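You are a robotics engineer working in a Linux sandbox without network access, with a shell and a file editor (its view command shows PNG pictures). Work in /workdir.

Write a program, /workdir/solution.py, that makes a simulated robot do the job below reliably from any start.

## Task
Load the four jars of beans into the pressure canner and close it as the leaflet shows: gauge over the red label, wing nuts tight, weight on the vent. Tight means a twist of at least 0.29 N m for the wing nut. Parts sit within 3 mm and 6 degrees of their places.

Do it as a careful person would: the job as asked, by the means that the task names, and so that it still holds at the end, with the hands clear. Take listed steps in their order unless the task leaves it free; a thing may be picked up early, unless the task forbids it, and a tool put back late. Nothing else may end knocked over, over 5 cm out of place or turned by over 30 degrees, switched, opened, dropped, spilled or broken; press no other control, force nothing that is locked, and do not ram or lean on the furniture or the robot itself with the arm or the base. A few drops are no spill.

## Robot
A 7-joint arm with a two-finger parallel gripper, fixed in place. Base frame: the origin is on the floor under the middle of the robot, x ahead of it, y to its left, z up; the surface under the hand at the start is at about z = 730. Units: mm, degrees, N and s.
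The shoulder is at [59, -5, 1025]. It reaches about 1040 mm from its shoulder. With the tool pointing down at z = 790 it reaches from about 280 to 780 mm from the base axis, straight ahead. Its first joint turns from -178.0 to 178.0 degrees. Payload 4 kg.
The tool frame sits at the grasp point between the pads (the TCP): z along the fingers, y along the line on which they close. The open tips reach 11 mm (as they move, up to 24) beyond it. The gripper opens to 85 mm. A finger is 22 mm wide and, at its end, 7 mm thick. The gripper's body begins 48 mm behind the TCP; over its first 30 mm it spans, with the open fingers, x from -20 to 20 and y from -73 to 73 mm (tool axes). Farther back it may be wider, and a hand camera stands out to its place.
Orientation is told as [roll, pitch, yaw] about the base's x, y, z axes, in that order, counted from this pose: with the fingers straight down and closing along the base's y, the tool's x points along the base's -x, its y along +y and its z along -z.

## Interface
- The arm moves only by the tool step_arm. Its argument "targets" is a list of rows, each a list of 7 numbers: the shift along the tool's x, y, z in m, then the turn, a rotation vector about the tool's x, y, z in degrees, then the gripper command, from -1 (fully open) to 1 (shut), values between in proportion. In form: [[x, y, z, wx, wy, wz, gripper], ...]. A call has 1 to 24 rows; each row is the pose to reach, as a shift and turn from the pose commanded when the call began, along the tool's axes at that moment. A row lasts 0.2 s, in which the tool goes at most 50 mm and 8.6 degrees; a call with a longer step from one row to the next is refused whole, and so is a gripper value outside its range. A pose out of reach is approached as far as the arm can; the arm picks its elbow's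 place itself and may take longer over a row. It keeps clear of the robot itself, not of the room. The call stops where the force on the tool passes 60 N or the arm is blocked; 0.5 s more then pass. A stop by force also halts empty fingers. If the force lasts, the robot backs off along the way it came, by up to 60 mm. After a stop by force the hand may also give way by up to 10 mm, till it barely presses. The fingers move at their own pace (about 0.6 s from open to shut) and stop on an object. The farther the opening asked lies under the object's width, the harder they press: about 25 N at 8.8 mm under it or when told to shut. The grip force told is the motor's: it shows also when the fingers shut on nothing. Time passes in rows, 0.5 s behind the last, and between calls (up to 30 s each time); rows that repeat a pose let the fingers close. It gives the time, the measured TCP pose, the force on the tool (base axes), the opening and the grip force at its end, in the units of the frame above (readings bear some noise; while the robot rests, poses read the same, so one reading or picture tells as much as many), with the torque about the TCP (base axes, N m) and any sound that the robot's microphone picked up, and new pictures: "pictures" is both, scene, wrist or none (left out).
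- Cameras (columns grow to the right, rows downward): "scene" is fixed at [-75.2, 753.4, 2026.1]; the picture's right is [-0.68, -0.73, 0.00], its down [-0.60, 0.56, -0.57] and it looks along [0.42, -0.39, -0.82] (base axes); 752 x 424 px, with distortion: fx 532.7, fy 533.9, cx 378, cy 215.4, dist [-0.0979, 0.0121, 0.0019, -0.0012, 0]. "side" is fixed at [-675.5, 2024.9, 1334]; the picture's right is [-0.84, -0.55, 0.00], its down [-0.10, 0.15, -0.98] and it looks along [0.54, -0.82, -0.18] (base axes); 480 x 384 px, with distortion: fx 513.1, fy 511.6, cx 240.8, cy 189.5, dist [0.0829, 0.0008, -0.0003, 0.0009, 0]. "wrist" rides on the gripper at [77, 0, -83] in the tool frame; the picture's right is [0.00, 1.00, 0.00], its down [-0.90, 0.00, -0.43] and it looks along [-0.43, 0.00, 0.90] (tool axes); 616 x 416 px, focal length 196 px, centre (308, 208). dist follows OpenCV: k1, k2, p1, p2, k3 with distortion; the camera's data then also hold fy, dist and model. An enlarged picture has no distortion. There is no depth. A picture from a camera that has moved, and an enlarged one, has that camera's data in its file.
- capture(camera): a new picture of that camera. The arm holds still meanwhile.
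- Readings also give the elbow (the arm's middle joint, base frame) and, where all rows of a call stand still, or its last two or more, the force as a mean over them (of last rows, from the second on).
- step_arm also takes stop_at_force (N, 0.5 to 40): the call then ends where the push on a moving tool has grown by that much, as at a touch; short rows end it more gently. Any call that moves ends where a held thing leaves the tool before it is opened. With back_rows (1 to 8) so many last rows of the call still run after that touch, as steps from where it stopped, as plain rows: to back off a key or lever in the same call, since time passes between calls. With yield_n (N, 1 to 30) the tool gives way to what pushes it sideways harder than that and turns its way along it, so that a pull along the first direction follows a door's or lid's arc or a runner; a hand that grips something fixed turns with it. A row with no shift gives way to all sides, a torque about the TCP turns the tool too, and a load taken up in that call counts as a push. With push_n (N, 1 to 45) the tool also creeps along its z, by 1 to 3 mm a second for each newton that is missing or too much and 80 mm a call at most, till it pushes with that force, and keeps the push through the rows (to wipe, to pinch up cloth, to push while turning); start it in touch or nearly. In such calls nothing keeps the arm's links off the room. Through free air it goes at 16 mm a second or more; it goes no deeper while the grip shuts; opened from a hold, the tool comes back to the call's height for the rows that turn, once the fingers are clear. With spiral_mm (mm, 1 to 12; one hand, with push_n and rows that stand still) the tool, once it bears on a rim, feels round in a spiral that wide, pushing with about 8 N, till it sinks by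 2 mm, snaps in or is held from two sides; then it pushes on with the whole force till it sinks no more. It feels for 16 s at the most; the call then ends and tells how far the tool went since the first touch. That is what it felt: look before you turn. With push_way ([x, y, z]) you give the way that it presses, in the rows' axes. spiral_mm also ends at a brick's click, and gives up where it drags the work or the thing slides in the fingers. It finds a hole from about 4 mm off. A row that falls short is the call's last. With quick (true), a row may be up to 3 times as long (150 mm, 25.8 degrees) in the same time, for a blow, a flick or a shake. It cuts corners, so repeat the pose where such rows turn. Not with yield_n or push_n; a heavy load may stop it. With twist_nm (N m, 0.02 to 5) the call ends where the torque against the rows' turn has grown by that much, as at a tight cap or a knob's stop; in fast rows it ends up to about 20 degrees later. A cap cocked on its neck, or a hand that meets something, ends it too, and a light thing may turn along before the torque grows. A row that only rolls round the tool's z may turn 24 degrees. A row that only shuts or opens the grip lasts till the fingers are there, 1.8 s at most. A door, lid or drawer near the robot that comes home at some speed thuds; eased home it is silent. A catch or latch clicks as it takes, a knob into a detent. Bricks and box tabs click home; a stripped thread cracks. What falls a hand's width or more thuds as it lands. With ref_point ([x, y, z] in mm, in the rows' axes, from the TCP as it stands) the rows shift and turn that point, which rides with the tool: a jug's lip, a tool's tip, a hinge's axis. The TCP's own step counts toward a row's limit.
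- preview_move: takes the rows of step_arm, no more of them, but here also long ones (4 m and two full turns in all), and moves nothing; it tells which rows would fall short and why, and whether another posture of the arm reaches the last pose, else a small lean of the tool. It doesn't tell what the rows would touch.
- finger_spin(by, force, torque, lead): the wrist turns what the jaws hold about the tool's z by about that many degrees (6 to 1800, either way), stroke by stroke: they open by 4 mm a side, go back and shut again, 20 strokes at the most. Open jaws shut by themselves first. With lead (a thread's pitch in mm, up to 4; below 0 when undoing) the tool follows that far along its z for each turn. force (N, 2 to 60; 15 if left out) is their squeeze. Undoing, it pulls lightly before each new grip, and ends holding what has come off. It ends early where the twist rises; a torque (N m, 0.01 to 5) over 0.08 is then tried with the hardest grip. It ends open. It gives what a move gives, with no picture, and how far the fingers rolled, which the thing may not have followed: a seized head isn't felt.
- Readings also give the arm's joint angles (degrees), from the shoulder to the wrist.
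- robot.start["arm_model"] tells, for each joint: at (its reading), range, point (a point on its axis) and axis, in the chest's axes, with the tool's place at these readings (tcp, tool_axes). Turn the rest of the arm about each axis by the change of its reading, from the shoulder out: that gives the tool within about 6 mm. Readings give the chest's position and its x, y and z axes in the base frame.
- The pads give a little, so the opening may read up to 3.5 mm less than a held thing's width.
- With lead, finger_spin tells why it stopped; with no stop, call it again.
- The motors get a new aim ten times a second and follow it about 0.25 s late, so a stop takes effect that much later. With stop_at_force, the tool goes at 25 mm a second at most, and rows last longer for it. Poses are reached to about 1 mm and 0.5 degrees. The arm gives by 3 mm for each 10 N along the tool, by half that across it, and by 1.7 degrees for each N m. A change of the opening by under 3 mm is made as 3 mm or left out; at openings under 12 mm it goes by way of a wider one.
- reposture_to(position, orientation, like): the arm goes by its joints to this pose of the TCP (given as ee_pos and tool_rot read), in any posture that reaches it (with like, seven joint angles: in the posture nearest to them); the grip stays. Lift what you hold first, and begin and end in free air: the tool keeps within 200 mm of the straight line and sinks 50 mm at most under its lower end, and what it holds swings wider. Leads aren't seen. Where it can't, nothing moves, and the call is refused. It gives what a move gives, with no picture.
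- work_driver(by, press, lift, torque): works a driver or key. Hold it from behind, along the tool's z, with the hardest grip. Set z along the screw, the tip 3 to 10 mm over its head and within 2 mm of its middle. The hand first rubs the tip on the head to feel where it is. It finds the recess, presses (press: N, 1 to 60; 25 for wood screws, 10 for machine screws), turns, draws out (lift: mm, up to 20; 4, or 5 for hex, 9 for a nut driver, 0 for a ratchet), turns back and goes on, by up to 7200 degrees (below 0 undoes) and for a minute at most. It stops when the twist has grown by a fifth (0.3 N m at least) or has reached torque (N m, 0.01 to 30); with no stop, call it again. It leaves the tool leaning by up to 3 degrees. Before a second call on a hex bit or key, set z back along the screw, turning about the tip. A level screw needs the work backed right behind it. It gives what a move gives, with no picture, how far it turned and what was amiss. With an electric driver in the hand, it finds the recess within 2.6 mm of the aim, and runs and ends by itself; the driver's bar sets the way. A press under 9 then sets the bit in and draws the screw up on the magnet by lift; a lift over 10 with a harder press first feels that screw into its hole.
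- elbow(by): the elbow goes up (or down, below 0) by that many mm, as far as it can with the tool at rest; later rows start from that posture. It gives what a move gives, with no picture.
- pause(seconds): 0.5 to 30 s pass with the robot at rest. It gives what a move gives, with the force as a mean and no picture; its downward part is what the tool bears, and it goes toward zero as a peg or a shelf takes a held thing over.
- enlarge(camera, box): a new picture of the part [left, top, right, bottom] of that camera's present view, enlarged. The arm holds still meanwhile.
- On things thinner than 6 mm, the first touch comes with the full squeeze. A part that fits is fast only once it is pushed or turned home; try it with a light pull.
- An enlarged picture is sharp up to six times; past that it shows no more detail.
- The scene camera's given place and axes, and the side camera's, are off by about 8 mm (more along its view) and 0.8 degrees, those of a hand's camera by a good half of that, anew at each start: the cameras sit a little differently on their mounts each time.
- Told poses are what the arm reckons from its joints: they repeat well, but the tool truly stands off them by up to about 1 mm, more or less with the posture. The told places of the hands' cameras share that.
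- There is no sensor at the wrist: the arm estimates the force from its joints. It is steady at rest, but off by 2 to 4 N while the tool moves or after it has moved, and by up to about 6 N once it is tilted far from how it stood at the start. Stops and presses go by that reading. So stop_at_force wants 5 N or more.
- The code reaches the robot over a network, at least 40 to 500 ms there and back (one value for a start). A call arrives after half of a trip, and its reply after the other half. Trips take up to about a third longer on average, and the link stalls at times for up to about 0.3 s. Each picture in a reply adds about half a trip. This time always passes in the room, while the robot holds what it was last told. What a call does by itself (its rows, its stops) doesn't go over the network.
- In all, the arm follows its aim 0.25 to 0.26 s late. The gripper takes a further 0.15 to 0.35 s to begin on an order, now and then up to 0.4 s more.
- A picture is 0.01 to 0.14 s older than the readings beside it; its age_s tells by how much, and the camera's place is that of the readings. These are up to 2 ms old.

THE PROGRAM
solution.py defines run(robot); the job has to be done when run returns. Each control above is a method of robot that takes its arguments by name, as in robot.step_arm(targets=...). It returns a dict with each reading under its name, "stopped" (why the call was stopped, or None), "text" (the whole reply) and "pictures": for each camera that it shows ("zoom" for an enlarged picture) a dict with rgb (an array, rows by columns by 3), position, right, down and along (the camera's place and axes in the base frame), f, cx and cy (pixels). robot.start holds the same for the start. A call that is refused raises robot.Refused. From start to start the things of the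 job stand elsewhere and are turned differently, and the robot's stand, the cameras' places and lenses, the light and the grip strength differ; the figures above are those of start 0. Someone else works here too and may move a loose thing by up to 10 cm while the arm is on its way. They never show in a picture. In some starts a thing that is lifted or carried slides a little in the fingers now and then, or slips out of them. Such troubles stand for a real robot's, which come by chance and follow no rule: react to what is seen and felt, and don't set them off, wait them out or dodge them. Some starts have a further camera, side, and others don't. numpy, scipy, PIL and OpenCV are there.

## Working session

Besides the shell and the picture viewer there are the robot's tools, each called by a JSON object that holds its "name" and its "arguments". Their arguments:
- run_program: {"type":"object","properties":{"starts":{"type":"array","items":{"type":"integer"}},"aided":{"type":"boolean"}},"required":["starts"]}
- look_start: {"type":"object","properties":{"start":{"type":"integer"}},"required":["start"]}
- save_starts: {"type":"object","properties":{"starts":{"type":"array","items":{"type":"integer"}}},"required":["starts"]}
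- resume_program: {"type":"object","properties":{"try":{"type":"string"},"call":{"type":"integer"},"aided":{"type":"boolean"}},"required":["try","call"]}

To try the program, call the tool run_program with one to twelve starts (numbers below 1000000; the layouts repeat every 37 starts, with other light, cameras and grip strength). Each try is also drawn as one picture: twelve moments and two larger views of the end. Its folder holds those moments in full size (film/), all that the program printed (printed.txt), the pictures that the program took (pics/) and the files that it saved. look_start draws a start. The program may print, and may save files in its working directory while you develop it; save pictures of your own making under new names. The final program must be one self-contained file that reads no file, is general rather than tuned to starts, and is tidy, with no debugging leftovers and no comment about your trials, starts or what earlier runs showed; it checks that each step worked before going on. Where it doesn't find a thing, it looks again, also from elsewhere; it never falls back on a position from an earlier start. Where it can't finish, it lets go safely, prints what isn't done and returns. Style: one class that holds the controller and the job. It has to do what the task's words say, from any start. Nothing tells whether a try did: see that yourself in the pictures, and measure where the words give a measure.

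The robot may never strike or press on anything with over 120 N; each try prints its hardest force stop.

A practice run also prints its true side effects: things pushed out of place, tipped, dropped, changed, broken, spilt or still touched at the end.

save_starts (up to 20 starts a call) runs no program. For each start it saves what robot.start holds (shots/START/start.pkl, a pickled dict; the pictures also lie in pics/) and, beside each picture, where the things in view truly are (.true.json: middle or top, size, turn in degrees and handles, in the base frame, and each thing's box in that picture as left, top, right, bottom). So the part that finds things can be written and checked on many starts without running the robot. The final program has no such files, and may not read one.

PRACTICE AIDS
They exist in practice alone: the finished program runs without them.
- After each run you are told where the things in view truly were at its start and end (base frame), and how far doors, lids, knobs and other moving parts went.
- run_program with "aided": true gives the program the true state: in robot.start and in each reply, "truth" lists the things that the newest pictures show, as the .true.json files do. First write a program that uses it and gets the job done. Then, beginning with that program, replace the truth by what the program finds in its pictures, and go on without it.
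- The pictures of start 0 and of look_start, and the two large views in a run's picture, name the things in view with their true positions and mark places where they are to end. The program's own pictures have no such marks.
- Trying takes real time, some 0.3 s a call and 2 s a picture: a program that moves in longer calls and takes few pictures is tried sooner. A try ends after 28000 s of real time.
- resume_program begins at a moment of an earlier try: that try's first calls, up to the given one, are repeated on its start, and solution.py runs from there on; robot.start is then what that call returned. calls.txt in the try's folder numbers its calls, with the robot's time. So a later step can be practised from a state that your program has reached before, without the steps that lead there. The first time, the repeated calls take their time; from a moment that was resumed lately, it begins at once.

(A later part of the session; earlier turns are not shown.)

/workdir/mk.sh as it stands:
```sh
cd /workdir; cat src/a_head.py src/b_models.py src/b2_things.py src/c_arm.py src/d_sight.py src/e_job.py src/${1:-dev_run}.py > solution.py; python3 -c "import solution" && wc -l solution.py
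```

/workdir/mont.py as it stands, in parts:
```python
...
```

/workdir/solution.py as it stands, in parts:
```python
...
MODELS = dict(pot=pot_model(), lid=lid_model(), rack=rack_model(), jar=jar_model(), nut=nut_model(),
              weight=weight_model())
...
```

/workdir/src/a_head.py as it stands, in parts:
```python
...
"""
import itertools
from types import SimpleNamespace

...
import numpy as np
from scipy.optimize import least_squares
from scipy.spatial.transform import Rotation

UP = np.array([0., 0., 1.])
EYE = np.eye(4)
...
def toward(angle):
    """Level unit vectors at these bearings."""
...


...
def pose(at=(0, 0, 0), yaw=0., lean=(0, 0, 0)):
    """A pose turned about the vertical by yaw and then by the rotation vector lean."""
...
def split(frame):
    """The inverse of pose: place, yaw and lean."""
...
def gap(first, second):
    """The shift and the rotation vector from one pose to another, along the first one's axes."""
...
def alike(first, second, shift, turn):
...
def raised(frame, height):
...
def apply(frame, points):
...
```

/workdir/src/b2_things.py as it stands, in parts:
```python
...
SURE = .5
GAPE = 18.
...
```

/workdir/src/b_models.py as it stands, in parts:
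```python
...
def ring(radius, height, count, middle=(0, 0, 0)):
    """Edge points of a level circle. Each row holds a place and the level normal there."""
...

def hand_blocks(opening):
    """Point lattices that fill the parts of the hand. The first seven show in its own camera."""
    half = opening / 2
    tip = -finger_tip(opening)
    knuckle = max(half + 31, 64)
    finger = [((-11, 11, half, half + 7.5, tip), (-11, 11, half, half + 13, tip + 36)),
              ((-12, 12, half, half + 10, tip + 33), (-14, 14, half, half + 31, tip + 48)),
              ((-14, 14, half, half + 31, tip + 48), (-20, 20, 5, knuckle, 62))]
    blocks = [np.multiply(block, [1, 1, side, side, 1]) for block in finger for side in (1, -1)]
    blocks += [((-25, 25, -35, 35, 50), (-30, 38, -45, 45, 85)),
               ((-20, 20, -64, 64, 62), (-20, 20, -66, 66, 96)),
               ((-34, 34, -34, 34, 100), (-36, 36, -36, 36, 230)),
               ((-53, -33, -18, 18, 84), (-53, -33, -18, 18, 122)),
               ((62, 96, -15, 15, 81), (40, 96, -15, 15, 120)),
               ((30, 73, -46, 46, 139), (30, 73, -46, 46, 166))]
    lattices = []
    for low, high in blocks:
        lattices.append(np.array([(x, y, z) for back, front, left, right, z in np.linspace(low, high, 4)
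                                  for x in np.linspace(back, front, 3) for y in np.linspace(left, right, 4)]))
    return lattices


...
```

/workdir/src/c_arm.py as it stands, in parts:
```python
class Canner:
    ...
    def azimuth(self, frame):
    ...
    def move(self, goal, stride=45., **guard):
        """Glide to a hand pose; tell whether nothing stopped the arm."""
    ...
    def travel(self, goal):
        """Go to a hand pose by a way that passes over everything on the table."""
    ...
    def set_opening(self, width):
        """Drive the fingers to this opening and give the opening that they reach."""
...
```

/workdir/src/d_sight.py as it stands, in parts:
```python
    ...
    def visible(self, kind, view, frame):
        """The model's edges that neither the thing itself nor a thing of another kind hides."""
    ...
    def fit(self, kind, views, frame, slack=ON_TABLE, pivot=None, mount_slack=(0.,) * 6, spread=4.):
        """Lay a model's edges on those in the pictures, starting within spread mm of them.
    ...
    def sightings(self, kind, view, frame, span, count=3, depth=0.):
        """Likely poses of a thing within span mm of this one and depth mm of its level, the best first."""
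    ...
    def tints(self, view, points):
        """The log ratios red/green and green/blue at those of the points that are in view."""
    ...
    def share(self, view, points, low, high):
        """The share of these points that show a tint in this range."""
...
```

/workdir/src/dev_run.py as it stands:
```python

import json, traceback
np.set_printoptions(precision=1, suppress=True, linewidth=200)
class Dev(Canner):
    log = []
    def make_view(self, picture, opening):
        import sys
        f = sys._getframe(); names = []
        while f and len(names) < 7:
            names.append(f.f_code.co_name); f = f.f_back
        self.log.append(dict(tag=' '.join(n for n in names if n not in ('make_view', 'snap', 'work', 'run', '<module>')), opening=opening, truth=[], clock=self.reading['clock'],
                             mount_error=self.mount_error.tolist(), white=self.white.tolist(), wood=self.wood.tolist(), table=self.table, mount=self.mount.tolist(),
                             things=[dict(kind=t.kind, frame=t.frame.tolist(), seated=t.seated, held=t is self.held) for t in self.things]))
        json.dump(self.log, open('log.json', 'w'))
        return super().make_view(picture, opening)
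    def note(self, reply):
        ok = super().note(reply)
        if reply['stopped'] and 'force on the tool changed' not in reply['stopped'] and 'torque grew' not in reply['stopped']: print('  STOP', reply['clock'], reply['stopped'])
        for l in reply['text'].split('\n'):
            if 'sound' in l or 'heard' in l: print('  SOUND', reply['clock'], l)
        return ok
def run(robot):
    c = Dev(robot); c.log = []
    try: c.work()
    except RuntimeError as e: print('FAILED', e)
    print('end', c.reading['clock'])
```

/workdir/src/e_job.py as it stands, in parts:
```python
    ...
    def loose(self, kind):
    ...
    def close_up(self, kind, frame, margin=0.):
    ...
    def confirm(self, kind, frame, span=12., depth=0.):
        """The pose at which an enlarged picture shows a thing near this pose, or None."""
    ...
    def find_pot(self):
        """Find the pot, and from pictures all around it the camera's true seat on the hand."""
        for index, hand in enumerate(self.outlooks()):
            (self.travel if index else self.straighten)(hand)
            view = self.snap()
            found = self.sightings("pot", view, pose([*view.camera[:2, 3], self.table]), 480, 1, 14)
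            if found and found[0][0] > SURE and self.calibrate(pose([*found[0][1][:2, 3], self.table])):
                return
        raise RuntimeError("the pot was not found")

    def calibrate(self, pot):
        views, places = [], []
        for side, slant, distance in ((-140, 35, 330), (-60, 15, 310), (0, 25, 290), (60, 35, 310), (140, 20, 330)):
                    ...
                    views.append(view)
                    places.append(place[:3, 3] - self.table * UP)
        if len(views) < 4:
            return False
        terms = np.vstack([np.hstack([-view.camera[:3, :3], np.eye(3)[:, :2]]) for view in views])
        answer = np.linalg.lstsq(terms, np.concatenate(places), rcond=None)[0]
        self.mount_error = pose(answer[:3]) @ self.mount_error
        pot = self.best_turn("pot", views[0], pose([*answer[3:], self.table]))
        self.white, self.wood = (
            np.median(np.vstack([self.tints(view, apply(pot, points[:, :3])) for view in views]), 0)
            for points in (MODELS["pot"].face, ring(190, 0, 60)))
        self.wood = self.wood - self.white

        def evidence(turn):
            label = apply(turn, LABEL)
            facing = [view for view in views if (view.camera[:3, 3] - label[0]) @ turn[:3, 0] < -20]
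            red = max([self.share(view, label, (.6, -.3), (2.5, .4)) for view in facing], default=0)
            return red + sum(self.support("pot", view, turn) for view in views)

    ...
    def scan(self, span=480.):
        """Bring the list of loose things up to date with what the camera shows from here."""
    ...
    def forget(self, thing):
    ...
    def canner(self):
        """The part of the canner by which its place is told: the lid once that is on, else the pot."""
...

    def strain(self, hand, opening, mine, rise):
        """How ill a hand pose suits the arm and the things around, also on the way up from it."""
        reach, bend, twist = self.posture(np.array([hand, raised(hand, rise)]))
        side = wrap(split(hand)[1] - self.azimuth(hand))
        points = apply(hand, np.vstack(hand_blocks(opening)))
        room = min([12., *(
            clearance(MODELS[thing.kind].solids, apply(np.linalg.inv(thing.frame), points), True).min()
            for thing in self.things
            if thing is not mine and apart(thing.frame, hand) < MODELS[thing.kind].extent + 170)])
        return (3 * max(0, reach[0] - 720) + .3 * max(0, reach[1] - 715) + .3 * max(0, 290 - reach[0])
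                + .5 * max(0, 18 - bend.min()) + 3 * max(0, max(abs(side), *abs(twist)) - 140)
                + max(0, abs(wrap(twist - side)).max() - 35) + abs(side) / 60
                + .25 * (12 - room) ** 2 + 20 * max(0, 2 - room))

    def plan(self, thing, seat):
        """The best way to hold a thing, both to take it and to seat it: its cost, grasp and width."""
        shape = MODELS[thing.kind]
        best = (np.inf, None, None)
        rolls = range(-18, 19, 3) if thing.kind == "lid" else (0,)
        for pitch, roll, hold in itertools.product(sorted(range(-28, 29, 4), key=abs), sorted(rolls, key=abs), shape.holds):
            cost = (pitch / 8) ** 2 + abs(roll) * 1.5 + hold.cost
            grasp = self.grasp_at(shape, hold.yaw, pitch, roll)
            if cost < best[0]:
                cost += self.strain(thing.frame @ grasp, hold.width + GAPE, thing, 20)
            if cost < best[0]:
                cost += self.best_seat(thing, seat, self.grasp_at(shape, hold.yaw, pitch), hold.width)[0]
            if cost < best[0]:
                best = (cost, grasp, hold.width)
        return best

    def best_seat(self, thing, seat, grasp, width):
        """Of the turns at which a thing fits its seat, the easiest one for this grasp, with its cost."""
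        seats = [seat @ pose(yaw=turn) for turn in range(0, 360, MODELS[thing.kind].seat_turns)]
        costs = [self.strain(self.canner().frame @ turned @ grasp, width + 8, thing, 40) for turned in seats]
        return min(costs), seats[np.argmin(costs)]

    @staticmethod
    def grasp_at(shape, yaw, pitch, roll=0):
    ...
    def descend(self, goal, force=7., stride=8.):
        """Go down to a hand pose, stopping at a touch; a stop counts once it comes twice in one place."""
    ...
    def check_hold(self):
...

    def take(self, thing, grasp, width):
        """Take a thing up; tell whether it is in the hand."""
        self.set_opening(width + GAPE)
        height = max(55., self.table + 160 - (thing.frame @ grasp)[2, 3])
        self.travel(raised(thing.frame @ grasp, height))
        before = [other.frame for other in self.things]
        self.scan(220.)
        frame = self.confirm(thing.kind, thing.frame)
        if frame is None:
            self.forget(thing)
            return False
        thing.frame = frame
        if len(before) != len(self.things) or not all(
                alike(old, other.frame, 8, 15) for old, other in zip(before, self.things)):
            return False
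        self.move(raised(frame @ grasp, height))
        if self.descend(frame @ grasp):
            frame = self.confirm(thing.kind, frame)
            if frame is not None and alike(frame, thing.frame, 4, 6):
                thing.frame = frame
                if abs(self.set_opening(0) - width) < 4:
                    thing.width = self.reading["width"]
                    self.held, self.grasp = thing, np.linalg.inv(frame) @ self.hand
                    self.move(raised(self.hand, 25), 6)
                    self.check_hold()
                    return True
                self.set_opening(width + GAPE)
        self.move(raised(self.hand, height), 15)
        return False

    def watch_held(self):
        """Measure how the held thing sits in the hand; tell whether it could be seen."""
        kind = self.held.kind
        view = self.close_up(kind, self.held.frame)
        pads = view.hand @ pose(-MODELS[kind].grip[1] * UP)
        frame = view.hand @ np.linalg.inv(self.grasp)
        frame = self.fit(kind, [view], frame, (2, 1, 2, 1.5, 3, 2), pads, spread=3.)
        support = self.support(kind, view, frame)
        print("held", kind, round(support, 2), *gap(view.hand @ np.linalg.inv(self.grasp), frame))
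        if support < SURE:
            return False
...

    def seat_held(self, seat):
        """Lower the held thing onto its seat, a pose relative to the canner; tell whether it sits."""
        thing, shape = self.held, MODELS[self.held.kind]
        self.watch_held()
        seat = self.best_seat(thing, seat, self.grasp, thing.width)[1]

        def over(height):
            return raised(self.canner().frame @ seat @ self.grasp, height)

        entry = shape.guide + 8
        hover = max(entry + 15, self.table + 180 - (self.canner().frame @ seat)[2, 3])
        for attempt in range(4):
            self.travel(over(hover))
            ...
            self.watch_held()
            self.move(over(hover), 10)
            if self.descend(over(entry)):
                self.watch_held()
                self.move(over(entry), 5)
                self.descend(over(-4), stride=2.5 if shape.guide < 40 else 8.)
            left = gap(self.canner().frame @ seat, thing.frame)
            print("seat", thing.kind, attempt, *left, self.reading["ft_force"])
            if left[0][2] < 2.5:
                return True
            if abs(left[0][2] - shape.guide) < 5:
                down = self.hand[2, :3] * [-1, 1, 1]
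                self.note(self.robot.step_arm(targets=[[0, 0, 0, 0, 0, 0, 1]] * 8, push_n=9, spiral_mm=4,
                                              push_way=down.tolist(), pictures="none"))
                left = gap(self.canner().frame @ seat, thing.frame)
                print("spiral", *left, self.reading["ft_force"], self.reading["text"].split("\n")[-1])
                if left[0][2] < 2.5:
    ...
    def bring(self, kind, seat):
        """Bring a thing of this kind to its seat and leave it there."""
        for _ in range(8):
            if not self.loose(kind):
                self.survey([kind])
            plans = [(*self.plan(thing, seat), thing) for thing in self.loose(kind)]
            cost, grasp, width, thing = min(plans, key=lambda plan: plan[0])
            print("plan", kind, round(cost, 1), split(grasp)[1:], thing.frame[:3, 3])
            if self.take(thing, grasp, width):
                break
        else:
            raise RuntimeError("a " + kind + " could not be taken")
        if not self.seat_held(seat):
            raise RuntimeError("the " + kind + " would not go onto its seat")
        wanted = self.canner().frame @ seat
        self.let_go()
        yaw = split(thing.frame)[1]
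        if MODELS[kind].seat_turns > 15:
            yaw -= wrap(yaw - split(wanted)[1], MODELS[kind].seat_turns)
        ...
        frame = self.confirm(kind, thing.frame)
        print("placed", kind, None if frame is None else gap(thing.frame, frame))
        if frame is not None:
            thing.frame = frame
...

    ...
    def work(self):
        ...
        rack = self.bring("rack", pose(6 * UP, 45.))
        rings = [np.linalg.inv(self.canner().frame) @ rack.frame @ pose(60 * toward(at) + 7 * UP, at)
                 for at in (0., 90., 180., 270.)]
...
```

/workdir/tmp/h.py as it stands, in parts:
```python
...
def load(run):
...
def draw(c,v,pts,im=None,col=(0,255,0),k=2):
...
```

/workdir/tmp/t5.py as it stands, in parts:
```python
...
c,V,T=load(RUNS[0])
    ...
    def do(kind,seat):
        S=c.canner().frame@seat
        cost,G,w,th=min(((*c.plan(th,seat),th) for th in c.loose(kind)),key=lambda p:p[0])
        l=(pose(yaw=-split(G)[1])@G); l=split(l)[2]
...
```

```bash
sleep 120; cat /tmp/bash_jobs.1000/219dd7f934f9/stdout /tmp/bash_jobs.1000/219dd7f934f9/stderr; top -bn1 | head -12
```

```text
top - 02:09:06 up  1:58,  0 users,  load average: 1.00, 0.96, 0.76
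Tasks: 82 total, 2 running, 80 sleep, 0 d-sleep, 0 stopped, 0 zombie
%Cpu(s): 51.2 us,  0.0 sy,  0.0 ni, 48.8 id,  0.0 wa,  0.0 hi,  0.0 si,  0.0 st 
MiB Mem :   3984.7 total,   3504.4 free,    551.4 used,    105.9 buff/cache     
MiB Swap:      0.0 total,      0.0 free,      0.0 used.   3433.3 avail Mem 

  PID USER      PR  NI    VIRT    RES    SHR S  %CPU  %MEM     TIME+ COMMAND
 3048 agent     20   0  708476 313048  54640 R  99.3   7.7  11:46.85 python3.13
    1 root      10 -10   65256  13260  10140 S   0.0   0.3   0:16.88 process_a+
    2 root      20   0       0      0      0 S   0.0   0.0   0:00.00 kthreadd
    3 root      20   0       0      0      0 S   0.0   0.0   0:00.00 pool_work+
    4 root       0 -20       0      0      0 I   0.0   0.0   0:00.00 kworker/R+
```

```bash
kill -- -$(cat /tmp/bash_jobs.1000/219dd7f934f9/pid); cd /workdir && cat > sub.py <<'EOF'
def sub(f, a, b, n=1):
    f='/workdir/'+f
    s=open(f).read(); assert s.count(a)>=1, (f,a); open(f,'w').write(s.replace(a,b) if n==0 else s.replace(a,b,n))
def between(f, a, b, new):
    f='/workdir/'+f
    s=open(f).read(); i=s.index(a); j=s.index(b,i+1) if b else len(s); open(f,'w').write(s[:i]+new+s[j:])
EOF
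python3 - <<'EOF'
from sub import *
sub('src/a_head.py','import itertools\n','import functools\nimport itertools\n')
sub('src/a_head.py','from scipy.optimize import least_squares\n','')
sub('src/b_models.py','def hand_blocks(','@functools.lru_cache\ndef hand_blocks(')
between('src/e_job.py','    def plan(self','    def best_seat','''    def plan(self, kind, seat):
        """The loose thing of a kind that is easiest to take and to seat, the grasp and its width."""
        shape = MODELS[kind]
        rolls = sorted(range(-18, 19, 3), key=abs) if kind == "lid" else (0,)
        least, best = np.inf, None

        @functools.cache
        def seating(yaw, pitch, width):
            return self.best_seat(seat, kind, self.grasp_at(shape, yaw, pitch), width)[0]

        for pitch, roll, hold, thing in itertools.product(
                sorted(range(-28, 29, 4), key=abs), rolls, shape.holds, self.loose(kind)):
            cost = (pitch / 8) ** 2 + abs(roll) * 1.5 + hold.cost
            if cost < least:
                cost += seating(hold.yaw % shape.seat_turns, pitch, hold.width)
            if cost < least:
                grasp = self.grasp_at(shape, hold.yaw, pitch, roll)
                cost += self.strain(thing.frame @ grasp, hold.width + GAPE, 20, thing)
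            if cost < least:
                least, best = cost, (thing, grasp, hold.width)
        self.cost = least
        return best

''')
between('src/e_job.py','    def best_seat','    @staticmethod','''    def best_seat(self, seat, kind, grasp, width):
        """Of the turns at which a thing fits its seat, the cost of the easiest and that turned seat."""
        seats = [seat @ pose(yaw=turn) for turn in range(0, 360, MODELS[kind].seat_turns)]
        costs = [self.strain(self.canner().frame @ turned @ grasp, width + 8, 40, self.held) for turned in seats]
        return min(costs), seats[np.argmin(costs)]

''')
sub('src/e_job.py','def strain(self, hand, opening, mine, rise):','def strain(self, hand, opening, rise, mine):')
sub('src/e_job.py','self.best_seat(thing, seat, self.grasp, thing.width)[1]','self.best_seat(seat, thing.kind, self.grasp, thing.width)[1]')
between('src/e_job.py','            plans = [(*self.plan','            if self.take','''            thing, grasp, width = self.plan(kind, seat)
            print("plan", kind, round(self.cost, 1), split(grasp)[1:], thing.frame[:3, 3])
''')
sub('tmp/t5.py','cost,G,w,th=min(((*c.plan(th,seat),th) for th in c.loose(kind)),key=lambda p:p[0])','th,G,w=c.plan(kind,seat); cost=c.cost')
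EOF
cd tmp && time python3 -u t5.py
```

```text
0 r 0(0) j 3(-8) j 3(-8) j 3(8) j 3(8) l 3(0) n0 1(4) n0 1(0) n-20 6(8) w 0(0) 4s
1 r 7(-20) j 3(-8) j 3(-8) j 3(8) j 3(8) l 16(-4,r6) n20 13(-24) n0 0(0) n0 1(0) w 4(-12) 6s
2 r 0(0) j 3(-8) j 3(-8) j 3(8) j 3(8) l 28(-28,r9) n0 3(-12) n0 1(0) n0 1(0) w 0(0) 3s
3 r 1(0) j 3(-8) j 3(-8) j 3(8) j 3(8) l 3(0) n0 0(0) n0 1(0) n-20 5(4) w 0(0) 4s
4 r 0(-4) j 3(-8) j 3(-8) j 3(8) j 3(8) l 9(-20) n0 1(-4) n-20 3(-4) n90 13(16) w 0(0) 6s
5 r 1(-8) j 3(-8) j 3(-8) j 3(8) j 3(8) l 3(-8) n0 6(-16) n0 1(-4) n0 1(0) w 1(-8) 4s
6 r 1(0) j 3(-8) j 3(-8) j 3(8) j 4(8) l 14(-28) n0 4(-12) n0 1(0) n-20 3(0) w 0(0) 3s
7 r 10(-24) j 3(-12) j 3(-12) j 3(8) j 4(8) l 11(-16) n0 1(-4) n0 5(-16) n0 10(-20) w 0(0) 6s
8 r 0(0) j 3(-8) j 3(-8) j 3(8) j 3(8) l 5(-16) n0 1(0) n0 1(0) n-20 12(-12) w 0(0) 4s
9 r 3(-12) j 3(-8) j 3(-8) j 3(8) j 4(8) l 2(0) n0 1(-8) n0 3(4) n20 10(-8) w 0(0) 5s
10 r 3(-12) j 3(-8) j 3(-8) j 3(8) j 3(8) l 19(-8,r9) n20 13(-24) n0 0(0) n-20 22(-24) w 2(-12) 9s
11 r 0(-4) j 3(-8) j 3(-8) j 3(8) j 3(8) l 7(-12) n0 1(-4) n0 2(0) n20 5(-4) w 0(0) 3s
12 r 0(0) j 3(-8) j 3(-8) j 3(8) j 3(8) l 2(0) n0 1(-8) n0 2(-4) n-20 8(4) w 0(0) 5s
13 r 1(-4) j 3(-8) j 3(-8) j 3(8) j 3(8) l 7(-12) n0 6(-16) n0 0(0) n-20 29(-20) w 0(-4) 8s
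14 r 0(0) j 3(-8) j 3(-8) j 3(8) j 3(8) l 3(0) n0 1(0) n0 2(0) n20 19(16) w 0(0) 6s
15 r 3(-12) j 3(-8) j 3(-8) j 3(8) j 3(8) l 3(0) n0 3(-12) n0 1(0) n-20 9(-12) w 0(0) 5s
16 r 1(-4) j 3(-8) j 3(-8) j 3(8) j 4(8) l 2(0) n0 2(-8) n0 1(0) n0 2(-4) w 0(0) 3s
17 r 0(0) j 3(-8) j 3(-8) j 3(8) j 5(8) l 2(0) n0 2(-8) n0 1(0) n0 1(0) w 0(0) 3s
18 r 3(-12) j 3(-8) j 3(-8) j 3(8) j 3(8) l 11(-20) n0 5(-16) n0 1(0) n0 2(0) w 5(8) 5s
19 r 2(-12) j 3(-8) j 3(-8) j 3(8) j 3(8) l 34(-16) n0 11(-24) n0 0(0) n0 1(0) w 4(-16) 6s
real	1m39.408s
user	1m39.293s
sys	0m0.104s
```

```bash
cd /workdir && sh mk.sh
```

```text
1017 solution.py
```

{"name": "run_program", "arguments": {"starts": [0], "aided": true}}

```text
start 0: the program ran to its end; ended at 155 s after 110 calls; force stops 0; side effects: none; picture: runs/017_start0/film.png
truly, at the start (base frame, mm): canner pot middle [577.0, 65.0, 813.0], turned -90.0 degrees; jar rack middle [585.0, 339.0, 792.0], turned -86.0 degrees; bean jar middle [437.0, 503.0, 782.0], turned 96.0 degrees; bean jar middle [399.0, 99.0, 782.0], turned -88.0 degrees; bean jar middle [388.0, 329.0, 782.0], turned 128.0 degrees; bean jar middle [388.0, 215.0, 782.0], turned 66.0 degrees; canner lid middle [616.0, -240.0, 768.0], turned -101.0 degrees; vent weight middle [375.0, -274.0, 750.0], turned -52.0 degrees; wing nut middle [414.0, -49.0, 742.0], turned 86.0 degrees; wing nut middle [353.0, -100.0, 742.0], turned -166.0 degrees; wing nut middle [421.0, -160.0, 742.0], turned 42.0 degrees
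truly, at the end (base frame, mm): canner pot middle [577.0, 65.0, 813.0], turned -90.0 degrees; jar rack middle [585.0, 339.0, 792.0], turned -86.0 degrees; bean jar middle [437.0, 503.0, 782.0], turned 96.0 degrees; bean jar middle [399.0, 99.0, 782.0], turned -88.0 degrees; bean jar middle [388.0, 329.0, 782.0], turned 128.0 degrees; bean jar middle [388.0, 215.0, 782.0], turned 66.0 degrees; canner lid middle [616.0, -240.0, 768.0], turned -101.0 degrees; vent weight middle [375.0, -274.0, 750.0], turned -52.0 degrees; wing nut middle [414.0, -49.0, 742.0], turned 86.0 degrees; wing nut middle [353.0, -100.0, 742.0], turned -166.0 degrees; wing nut middle [421.0, -160.0, 742.0], turned 42.0 degrees
FAILED not found: jar, nut, weight
end 152.7
```

```bash
cd /workdir/tmp && cat >> h.py <<'EOF'
def at(c,v):
    l=v.log; c.mount_error=np.array(l['mount_error']); c.white=np.array(l['white']); c.wood=np.array(l['wood']); c.table=l['table']
    c.things=[SimpleNamespace(kind=t['kind'],frame=np.array(t['frame']),seated=t['seated']) for t in l['things']]
    c.held=next((a for a,t in zip(c.things,l['things']) if t['held']),None)
def overlay(c,v,k=1.5):
    at(c,v); im=cv2.resize(v.rgb[...,::-1],None,fx=k,fy=k,interpolation=cv2.INTER_CUBIC)
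    for t in c.things: draw(c,v,apply(t.frame,c.visible(t.kind,v,t.frame)[:,:3]),im,k=k,col=(0,255,0) if t is not c.held else (255,0,255))
    return im
def lastrun(s,n=None): return sorted(glob.glob('/workdir/runs/%s_start%d'%('*' if n is None else '%03d'%n,s)))[-1]
EOF
cat > q.py <<'EOF'
from h import *
c,V,T=load(lastrun(0))
for i,v in enumerate(V[:16]): print(i,v.tag,v.log['clock'],np.round(v.log['white'],2),np.round(v.log['wood'],2),[t['kind'] for t in v.log['things']])
v=V[6]; at(c,v)
under=pose([*v.camera[:2,3],c.table])
for k in ('jar','nut','weight'):
    for s,f in c.sightings(k,v,under,480,8):
        sh=MODELS[k]
        print(k,round(s,2),f[:3,3],np.median(c.tints(v,apply(f,sh.face[:,:3])),0),c.share(v, apply(f, ring(.8 * sh.extent, 0, 24)[:, :3]), c.wood - .2, c.wood + .2))
cv2.imwrite('a.png',overlay(c,v))
EOF
python3 q.py
```

```text
0 find_pot _run_code 7.7 [0. 0.] [0. 0.] []
1 close_up calibrate find_pot 17.6 [0. 0.] [0. 0.] []
2 close_up calibrate find_pot 22.9 [0. 0.] [0. 0.] []
3 close_up calibrate find_pot 28.3 [0. 0.] [0. 0.] []
4 close_up calibrate find_pot 34.5 [0. 0.] [0. 0.] []
5 close_up calibrate find_pot 40.7 [0. 0.] [0. 0.] []
6 scan survey 48.5 [-0.02 -0.03] [0.03 0.03] ['pot']
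7 close_up confirm scan survey 48.5 [-0.02 -0.03] [0.03 0.03] ['pot']
8 close_up confirm scan survey 48.5 [-0.02 -0.03] [0.03 0.03] ['pot', 'rack']
9 close_up confirm scan survey 48.5 [-0.02 -0.03] [0.03 0.03] ['pot', 'rack']
10 close_up confirm scan survey 48.5 [-0.02 -0.03] [0.03 0.03] ['pot', 'rack']
11 scan survey 54.1 [-0.02 -0.03] [0.03 0.03] ['pot', 'rack']
12 close_up confirm scan survey 54.1 [-0.02 -0.03] [0.03 0.03] ['pot', 'rack']
13 close_up confirm scan survey 54.1 [-0.02 -0.03] [0.03 0.03] ['pot', 'rack', 'lid']
14 close_up confirm scan survey 54.1 [-0.02 -0.03] [0.03 0.03] ['pot', 'rack', 'lid', 'jar']
15 close_up confirm scan survey 54.1 [-0.02 -0.03] [0.03 0.03] ['pot', 'rack', 'lid', 'jar', 'nut']
jar 0.79 [386.44 215.52 729.8 ] [0.15 0.57] 0.0
jar 0.74 [386.97 329.6  729.8 ] [0.15 0.61] 0.0
jar 0.62 [396.71  98.92 729.8 ] [0.17 0.63] 0.05
jar 0.62 [438.32 504.1  729.8 ] [0.17 0.64] 0.0
jar 0.57 [658.86 638.2  729.8 ] [-0.01 -0.03] 0.0
jar 0.57 [525.9  374.85 729.8 ] [0.01 0.02] 0.75
jar 0.56 [602.38 379.64 729.8 ] [0.01 0.01] 1.0
jar 0.52 [556.17 177.68 729.8 ] [0.01 0.01] 0.25
nut 0.37 [830.23 599.71 729.8 ] [0.04 0.05] 1.0
nut 0.3 [845.59 493.94 729.8 ] [0.27 0.07] 1.0
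nut 0.29 [885.26 255.28 729.8 ] [0.02 0.04] 1.0
nut 0.26 [895.57 358.54 729.8 ] [0.02 0.05] 1.0
nut 0.24 [857.77 378.09 729.8 ] [0.04 0.05] 0.875
nut 0.24 [595.61 353.23 729.8 ] [0.01 0.01] 1.0
nut 0.23 [640.58 273.77 729.8 ] [-0.02  0.01] 0.6666666666666666
nut 0.11 [792.42 268.76 729.8 ] [0.02 0.04] 0.7916666666666666
weight 0.41 [829.93 481.13 729.8 ] [0.73 0.08] 0.9583333333333334
weight 0.39 [916.15 455.55 729.8 ] [0.38 0.03] 0.9583333333333334
weight 0.38 [530.41 677.07 729.8 ] [0.19 1.06] 0.0
weight 0.36 [838.58 375.61 729.8 ] [0.04 0.05] 1.0
weight 0.33 [796.32 383.67 729.8 ] [0.26 0.05] 0.7916666666666666
weight 0.31 [809.73 458.57 729.8 ] [0.04 0.07] 0.9583333333333334
weight 0.26 [533.51 601.22 729.8 ] [0.17 1.03] 0.041666666666666664
weight 0.25 [590.52 320.65 729.8 ] [0.01 0.  ] 1.0
```

```bash
cd /workdir && python3 - <<'EOF'
from sub import *
between('src/e_job.py','        self.white, self.wood = (','        def evidence','''        rim = apply(pot, MODELS["pot"].face[:, :3])
        self.white = np.median(np.vstack([self.tints(view, rim) for view in views]), 0)

''')
sub('src/e_job.py','''pose([*found[0][1][:2, 3], self.table])):
                return
''','''pose([*found[0][1][:2, 3], self.table])):
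                front = toward(self.azimuth(self.canner().frame) + np.arange(-40, 41, 2))
                table = np.r_[self.shoulder[:2], self.table] + np.vstack([radius * front for radius in (390, 430, 470)])
                self.wood = np.median(self.tints(view, table), 0)
                return
''')
EOF
sh mk.sh
```

```text
1018 solution.py
```

{"name": "run_program", "arguments": {"starts": [0], "aided": true}}

```text
start 0: the program ran to its end; ended at 266 s after 148 calls; force stops 0; side effects: cn jar2 is still touched; picture: runs/018_start0/film.png
truly, at the start (base frame, mm): canner pot middle [577.0, 65.0, 813.0], turned -90.0 degrees; jar rack middle [585.0, 339.0, 792.0], turned -86.0 degrees; bean jar middle [437.0, 503.0, 782.0], turned 96.0 degrees; bean jar middle [399.0, 99.0, 782.0], turned -88.0 degrees; bean jar middle [388.0, 329.0, 782.0], turned 128.0 degrees; bean jar middle [388.0, 215.0, 782.0], turned 66.0 degrees; canner lid middle [616.0, -240.0, 768.0], turned -101.0 degrees; vent weight middle [375.0, -274.0, 750.0], turned -52.0 degrees; wing nut middle [414.0, -49.0, 742.0], turned 86.0 degrees; wing nut middle [353.0, -100.0, 742.0], turned -166.0 degrees; wing nut middle [421.0, -160.0, 742.0], turned 42.0 degrees
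truly, at the end (base frame, mm): canner pot middle [577.0, 65.0, 813.0], turned -90.0 degrees; jar rack middle [562.0, 65.0, 798.0], turned -89.0 degrees; bean jar middle [437.0, 503.0, 782.0], turned 96.0 degrees; bean jar middle [399.0, 99.0, 782.0], turned -88.0 degrees; bean jar middle [604.0, 110.0, 796.0], turned 128.0 degrees; bean jar middle [388.0, 215.0, 782.0], turned 66.0 degrees; canner lid middle [616.0, -240.0, 768.0], turned -101.0 degrees; vent weight middle [375.0, -274.0, 750.0], turned -52.0 degrees; wing nut middle [414.0, -49.0, 742.0], turned 86.0 degrees; wing nut middle [353.0, -100.0, 742.0], turned -166.0 degrees; wing nut middle [421.0, -160.0, 742.0], turned 42.0 degrees; leaflet middle [862.0, 422.0, 863.0], turned -90.0 degrees
plan rack 0.4 (np.float64(59.99999999999999), array([0., 0., 0.])) [584.9 339.1 729.9]
held rack 0.74 [-0.9 -2.6 -2.5] [-0.5 -0.1 -0. ]
canner not seen
held rack 0.75 [ 0.1  0.  -0.1] [ 0.2 -0.1  0. ]
held rack 0.68 [-0.  -0.  -0.1] [ 0.1 -0.1 -0. ]
seat rack 0 [ 0.9  0.4 -2.8] [ 0.4 -0.4  0.4] [-2.1, -1.9, 3.1]
placed rack (array([0.9, 2.3, 0. ]), array([0. , 0. , 0.4]))
plan jar 3.6 (np.float64(45.0), array([ 8.5, -8.5,  0. ])) [386.7 330.1 729.9]
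held jar 0.9 [ 0.6 -1.5  2.1] [-0.2 -0.   0.1]
held jar 0.84 [0.1 0.6 0.3] [ 0.3  0.  -0. ]
held jar 0.82 [ 0.3 -0.   0. ] [-0.  -0.2  0. ]
seat jar 0 [-1.  -0.6  3.4] [0.1 0.  0.1] [-1.7, -0.4, -0.3]
held jar 0.83 [0.4 0.3 0.1] [ 0.1 -0.3  0. ]
held jar 0.79 [-0.4 -0.3 -0.2] [-0.1  0.2 -0. ]
seat jar 1 [-0.4  0.2  3.4] [-0.1  0.1  0.2] [-1.9, -1.4, -1.7]
held jar 0.81 [0.1 0.4 0.2] [ 0.2 -0.  -0. ]
held jar 0.75 [-0.5 -0.3 -0.3] [-0.1  0.2 -0. ]
seat jar 2 [ 0.6 -0.5  3. ] [-0.1  0.1  0. ] [-0.5, -0.9, -1.0]
held jar 0.83 [0.3 0.1 0.2] [ 0.  -0.1  0. ]
held jar 0.82 [-0.2 -0.4 -0.2] [-0.2  0.1  0. ]
seat jar 3 [-0.3  0.2  3.2] [-0.2  0.1  0.3] [-0.9, -0.9, -0.6]
FAILED the jar would not go onto its seat
end 265.9
```

```bash
cd /workdir && cat shots/0/pics/000_wrist.true.json | head -c 900; echo; cat src/dev_collect.py | head -30; cd tmp; cat > q.py <<'EOF'
from h import *
c,V,T=load(lastrun(0))
for i,v in enumerate(V): print(i,v.tag,v.log['clock'],end=' | ')
ims=[overlay(c,v,1) for v in V if 'watch' in v.tag or 'find_canner' in v.tag][:9]
cv2.imwrite('a.png',np.vstack([np.hstack([cv2.resize(i,(616,416)) for i in ims[k:k+3]]) for k in (0,3,6)]))
EOF
python3 q.py
```

```text
{"time_s": 0.0, "things": [{"name": "canner pot", "centre": [577.0, 65.0, 813.0], "size": [276.0, 258.0, 167.0], "yaw": -90.0, "tilt": 0, "foot_top_z": [730.0, 897.0], "box": [400, 142, 616, 297]}, {"name": "jar rack", "centre": [585.0, 339.0, 792.0], "size": [200.0, 200.0, 124.0], "yaw": -86.0, "tilt": 0, "foot_top_z": [730.0, 854.0], "box": [570, 159, 616, 238]}, {"name": "bean jar", "centre": [437.0, 503.0, 782.0], "size": [58.0, 58.0, 104.0], "yaw": 96.0, "tilt": 0, "foot_top_z": [730.0, 834.0]}, {"name": "bean jar", "centre": [399.0, 99.0, 782.0], "size": [58.0, 58.0, 104.0], "yaw": -88.0, "tilt":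 0, "foot_top_z": [730.0, 834.0], "box": [477, 89, 576, 133]}, {"name": "bean jar", "centre": [388.0, 329.0, 782.0], "size": [58.0, 58.0, 104.0], "yaw": 128.0, "tilt": 0, "foot_top_z": [730.0, 834.0]}, {"name": "bean jar", "centre": [388.0, 215.0, 782.0], "size": [58.0, 58.0, 104.0], "yaw":

import json
np.set_printoptions(precision=1, suppress=True, linewidth=200)
KIND = {'canner pot': 'pot', 'canner lid': 'lid', 'jar rack': 'rack', 'bean jar': 'jar', 'wing nut': 'nut', 'vent weight': 'weight'}
def true_pose(t):
    k = KIND[t['name']]; c = np.array([*t['centre'][:2], t['foot_top_z'][0]]); y = t['yaw']
    if k == 'pot': y += 90; c -= 17 * toward(y)
    if k == 'lid': y += 90; c -= 16.5 * toward(y)
    if k == 'rack': y += 45
    return k, pose(c, y)
class Dev(Canner):
    log = []; T = []
    def snap(self, point=None, radius=None, tag=''):
        if point is None: rep = self.robot.capture(camera='wrist')
        v = super().snap(point, radius) if point is not None else self.make_view(rep['pictures']['wrist'], self.reading['width'])
        if point is None:
            self.last = [t for t in rep.get('truth', []) if t['name'] in KIND]
            for t in self.last:
                k, P = true_pose(t)
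                if not any(k == kk and apart(P, Q) < 3 for kk, Q in self.T): self.T.append((k, P))
        self.log.append(dict(tag=tag, opening=self.reading['width'], truth=self.last))
        json.dump(self.log, open('log.json', 'w'))
        return v
    def follow(self, path, **g):
        ok = super().follow(path, **g)
        s, t = gap(path[-1], self.hand); r = self.posture(self.hand)
        self.E.append([len(path), *s, *t]); json.dump(self.E, open('err.json','w'))
        if not ok: print(self.reading['stopped'])
        return ok
def run(robot):
0 find_pot _run_code 7.7 | 1 close_up calibrate find_pot 17.6 | 2 close_up calibrate find_pot 22.9 | 3 close_up calibrate find_pot 28.2 | 4 close_up calibrate find_pot 34.5 | 5 close_up calibrate find_pot 40.7 | 6 scan survey 48.1 | 7 close_up confirm scan survey 48.1 | 8 close_up confirm scan survey 48.1 | 9 close_up confirm scan survey 48.1 | 10 close_up confirm scan survey 48.1 | 11 close_up confirm scan survey 48.1 | 12 scan survey 53.7 | 13 close_up confirm scan survey 53.7 | 14 close_up confirm scan survey 53.7 | 15 close_up confirm scan survey 53.7 | 16 close_up confirm scan survey 53.7 | 17 close_up confirm scan survey 53.7 | 18 scan survey 61.3 | 19 scan survey 70.3 | 20 close_up confirm scan survey 70.3 | 21 close_up confirm scan survey 70.3 | 22 close_up confirm scan survey 70.3 | 23 close_up confirm scan survey 70.3 | 24 scan survey 83.5 | 25 close_up confirm scan survey 83.5 | 26 close_up confirm scan survey 83.5 | 27 scan survey 98.3 | 28 close_up confirm scan survey 98.3 | 29 close_up confirm scan survey 98.3 | 30 close_up confirm scan survey 98.3 | 31 close_up confirm scan survey 98.3 | 32 scan take bring 112.8 | 33 close_up confirm take bring 112.8 | 34 close_up confirm take bring 118.5 | 35 close_up watch_held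 seat_held bring 122.8 | 36 close_up watch_canner seat_held bring 128.7 | 37 find_canner seat_held bring 135.2 | 38 close_up confirm find_canner seat_held bring 135.2 | 39 close_up watch_held seat_held bring 142.3 | 40 close_up watch_held seat_held bring 145.7 | 41 close_up confirm bring 160.0 | 42 scan take bring 167.8 | 43 close_up confirm scan take bring 167.8 | 44 close_up confirm take bring 167.8 | 45 close_up confirm take bring 173.9 | 46 close_up watch_held seat_held bring 178.4 | 47 close_up watch_canner seat_held bring 185.9 | 48 close_up watch_held seat_held bring 185.9 | 49 close_up watch_held seat_held bring 195.2 | 50 close_up watch_canner seat_held bring 206.5 | 51 close_up watch_held seat_held bring 206.5 | 52 close_up watch_held seat_held bring 215.7 | 53 close_up watch_canner seat_held bring 227.0 | 54 close_up watch_held seat_held bring 227.0 | 55 close_up watch_held seat_held bring 236.2 | 56 close_up watch_canner seat_held bring 247.8 | 57 close_up watch_held seat_held bring 247.8 | 58 close_up watch_held seat_held bring 256.8 | 
```

View /workdir/tmp/a.png

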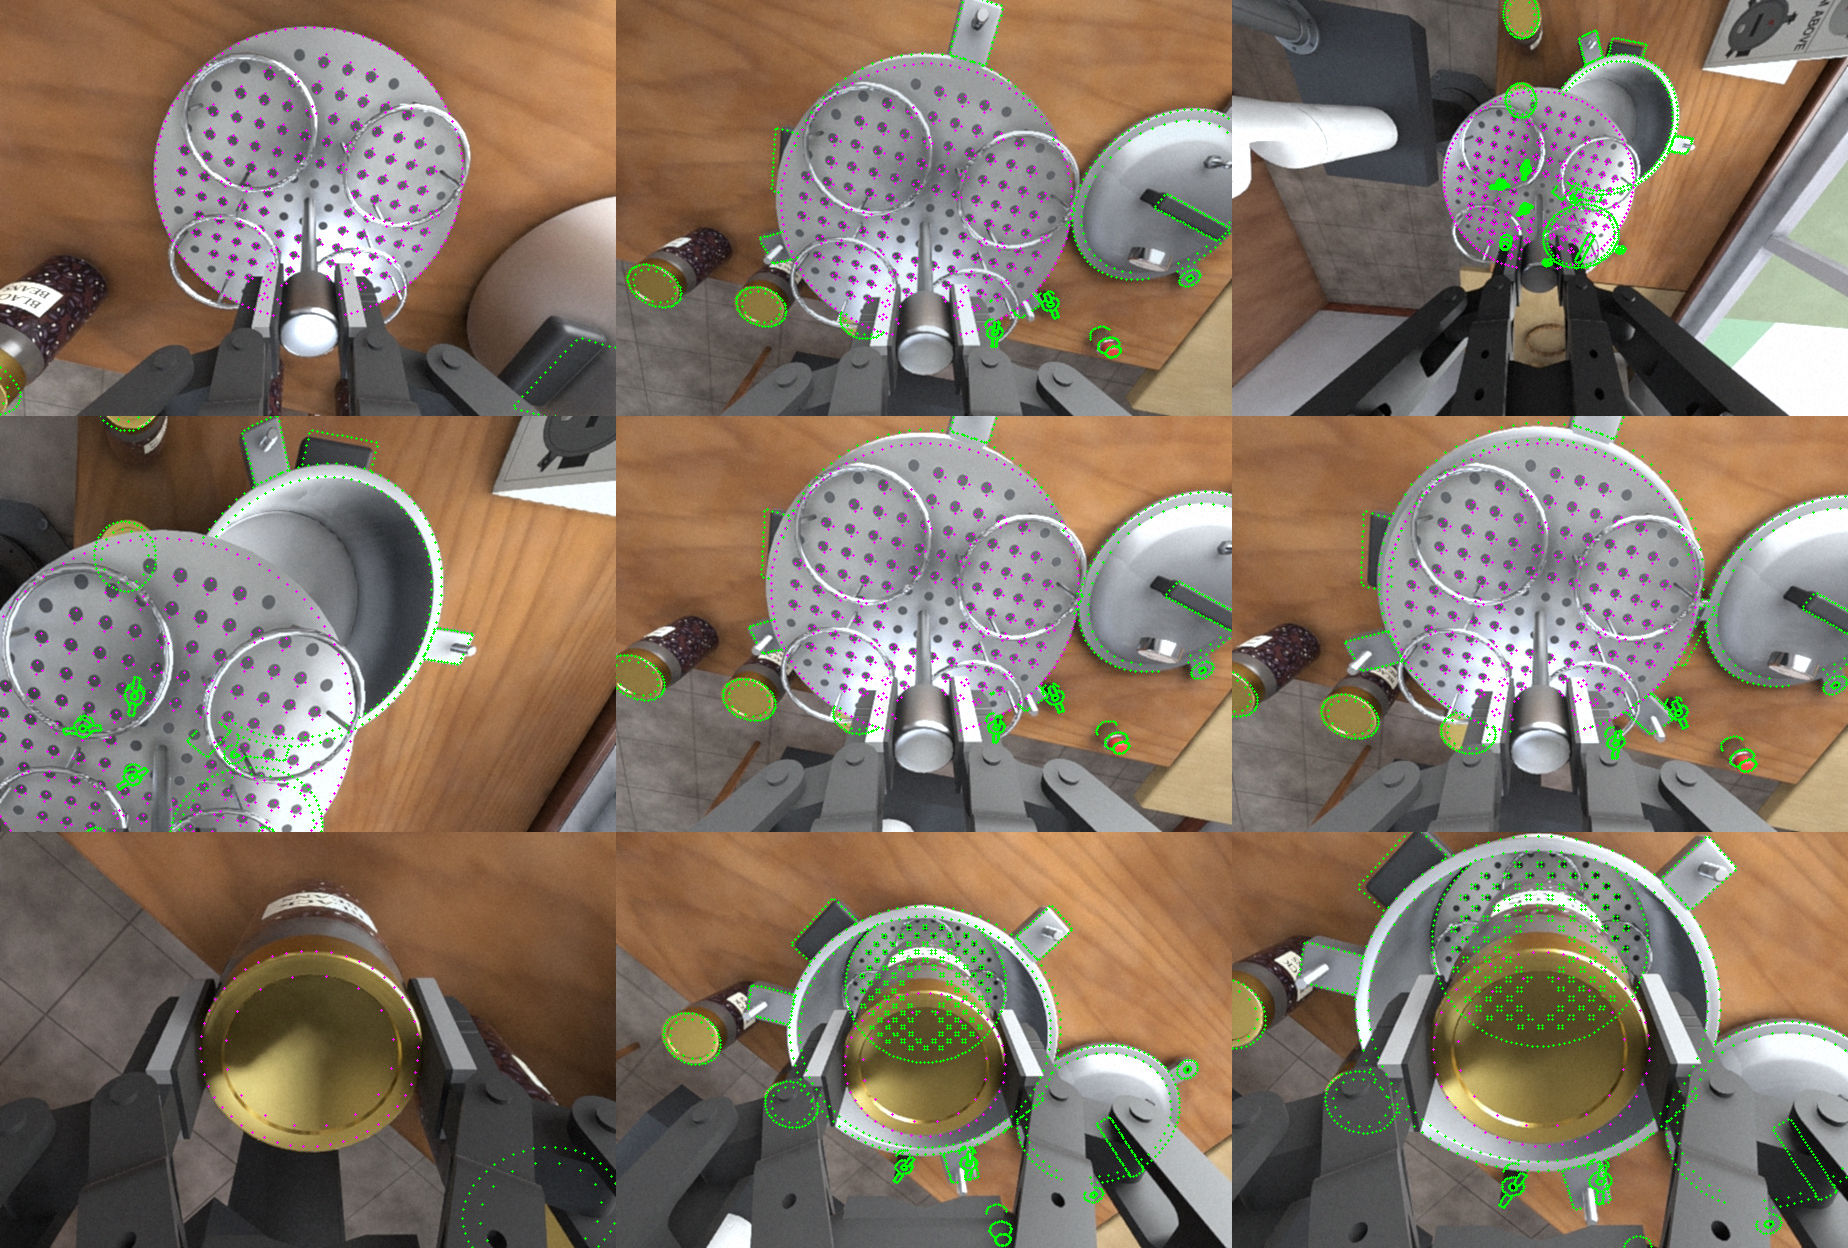

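```bash
cd /workdir && python3 - <<'EOF'
from sub import *
between('src/e_job.py','    def take(self','    def seat_held','''    def take(self, thing, grasp, width):
        """Take a thing up; tell whether it is in the hand."""
        self.set_opening(width + GAPE)
        height = max(55., self.table + 160 - (thing.frame @ grasp)[2, 3])
        self.travel(raised(thing.frame @ grasp, height))
        before = [other.frame for other in self.things]
        self.scan(220.)
        frame = self.confirm(thing.kind, thing.frame)
        if frame is None:
            self.forget(thing)
            return False
        thing.frame = frame
        if len(before) != len(self.things) or not all(
                alike(old, other.frame, 8, 15) for old, other in zip(before, self.things)):
            return False
        self.move(raised(frame @ grasp, height))
        if self.descend(frame @ grasp) and self.grip(thing, width):
            return True
        self.set_opening(width + GAPE)
        self.move(raised(self.hand, height), 15)
        return False

    def grip(self, thing, width):
        """Shut the fingers on a thing that is seen between them, and lift it a little."""
        view = self.close_up(thing.kind, thing.frame)
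        frame = self.fit(thing.kind, [view], thing.frame, spread=3.)
        if self.support(thing.kind, view, frame) < SURE or not alike(frame, thing.frame, 4, 8):
            return False
        thing.frame = frame
        thing.seeming = np.linalg.inv(frame) @ self.fit_between_pads(thing.kind, view, frame)
        print("grip", thing.kind, *gap(EYE, thing.seeming))
        if abs(self.set_opening(0) - width) > 4:
            print("width", self.reading["width"])
            return False
        thing.width = self.reading["width"]
        self.held, self.grasp = thing, np.linalg.inv(frame) @ view.hand
        self.square_up()
        self.move(raised(self.hand, 40), 6)
        self.check_hold()
        return True

    def square_up(self):
        """Allow for the pads having brought the held thing upright between them and to their middle."""
        grip = MODELS[self.held.kind].grip[0] * UP
        frame = np.linalg.inv(self.grasp)
        middle = apply(frame, grip)
        roll = np.degrees(np.arctan2(frame[1, 2], frame[2, 2]))
        frame = pose(middle * [1, 0, 1], lean=(roll, 0, 0)) @ pose(-middle) @ frame
        self.grasp = np.linalg.inv(frame)

    def fit_between_pads(self, kind, view, frame):
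        pads = view.hand @ pose(-MODELS[kind].grip[1] * UP)
        return self.fit(kind, [view], frame, (3, 1, 3, 1.5, 4, 4), pads, spread=4.)

    def watch_held(self):
        """Measure how the held thing sits in the hand; tell whether it could be seen."""
        thing = self.held
        view = self.close_up(thing.kind, thing.frame)
        frame = self.fit_between_pads(thing.kind, view, view.hand @ np.linalg.inv(self.grasp) @ thing.seeming)
        support = self.support(thing.kind, view, frame)
        frame = frame @ np.linalg.inv(thing.seeming)
        print("held", thing.kind, round(support, 2), *gap(view.hand @ np.linalg.inv(self.grasp), frame), self.versus(thing.kind, frame))
        if support < SURE:
            return False
        thing.frame, self.grasp = frame, np.linalg.inv(frame) @ view.hand
        return True

''')
sub('src/e_job.py','if left[0][2] < 2.5:','if left[0][2] < 3:',0)
sub('src/e_job.py','+ 7 * UP, at)','+ 8 * UP, at)')
sub('src/e_job.py','''None if frame is None else gap(thing.frame, frame))''','''None if frame is None else (*gap(thing.frame, frame), self.versus(kind, frame)))''')
open('/workdir/src/dev_run.py','w').write('''
import json, traceback
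np.set_printoptions(precision=1, suppress=True, linewidth=200)
KIND = {'canner pot': 'pot', 'canner lid': 'lid', 'jar rack': 'rack', 'bean jar': 'jar', 'wing nut': 'nut', 'vent weight': 'weight'}
MID = dict(pot=(17, 83.5), lid=(16.5, 38), rack=(0, 62), jar=(0, 52), nut=(0, 12), weight=(0, 20))
class Spy:
    def __init__(self, robot): self._r = robot; self.truth = []; self.n = 0
    def __getattr__(self, name):
        a = getattr(self._r, name)
        if name in ('start', 'Refused'): return a
        def f(*p, **k):
            self.n += 1
            r = a(*p, **k)
            if name in ('capture', 'enlarge'): self.truth = [t for t in r.get('truth', []) if t['name'] in KIND]
            return r
        return f
class Dev(Canner):
    log = []
    def versus(self, kind, frame):
        p = apply(frame, [MID[kind][0], 0, MID[kind][1]])
        T = [t for t in self.robot.truth if KIND[t['name']] == kind]
        if not T: return ''
        t = min(T, key=lambda t: np.linalg.norm(t['centre'] - p))
        return 'true%s tilt %s/%.0f' % (t['centre'] - p, t['tilt'], np.linalg.norm(split(frame)[2]))
    def make_view(self, picture, opening):
        import sys
        f = sys._getframe(); names = []
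        while f and len(names) < 7:
            names.append(f.f_code.co_name); f = f.f_back
        self.log.append(dict(tag=' '.join(n for n in names if n not in ('make_view', 'snap', 'work', 'run', '<module>')), opening=opening, truth=self.robot.truth, clock=self.reading['clock'], call=self.robot.n,
                             mount_error=self.mount_error.tolist(), white=self.white.tolist(), wood=self.wood.tolist(), table=self.table, mount=self.mount.tolist(),
                             things=[dict(kind=t.kind, frame=t.frame.tolist(), seated=t.seated, held=t is self.held) for t in self.things]))
        return super().make_view(picture, opening)
    def note(self, reply):
        ok = super().note(reply)
        if reply['stopped'] and 'force on the tool changed' not in reply['stopped'] and 'torque grew' not in reply['stopped']: print('  STOP', reply['clock'], reply['stopped'])
        for l in reply['text'].split('\\n'):
            if 'sound' in l or 'heard' in l: print('  SOUND', reply['clock'], l)
        return ok
def run(robot):
    import builtins
    lines = []
    globals()['print'] = lambda *a: lines.append('%4d %s' % (c.robot.n, ' '.join(map(str, a))))
    c = Dev.__new__(Dev); c.log = []; c.__init__(Spy(robot))
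    try: c.work(); end = 'DONE'
    except RuntimeError as e: end = 'FAILED %s' % e
    except Exception: end = traceback.format_exc()
    json.dump(c.log, open('log.json', 'w'))
    open('dev.txt', 'w').write('\\n'.join(lines + [end, '']))
    builtins.print(end, c.reading['clock'])
''')
EOF
sh mk.sh
```

```text
1065 solution.py
```

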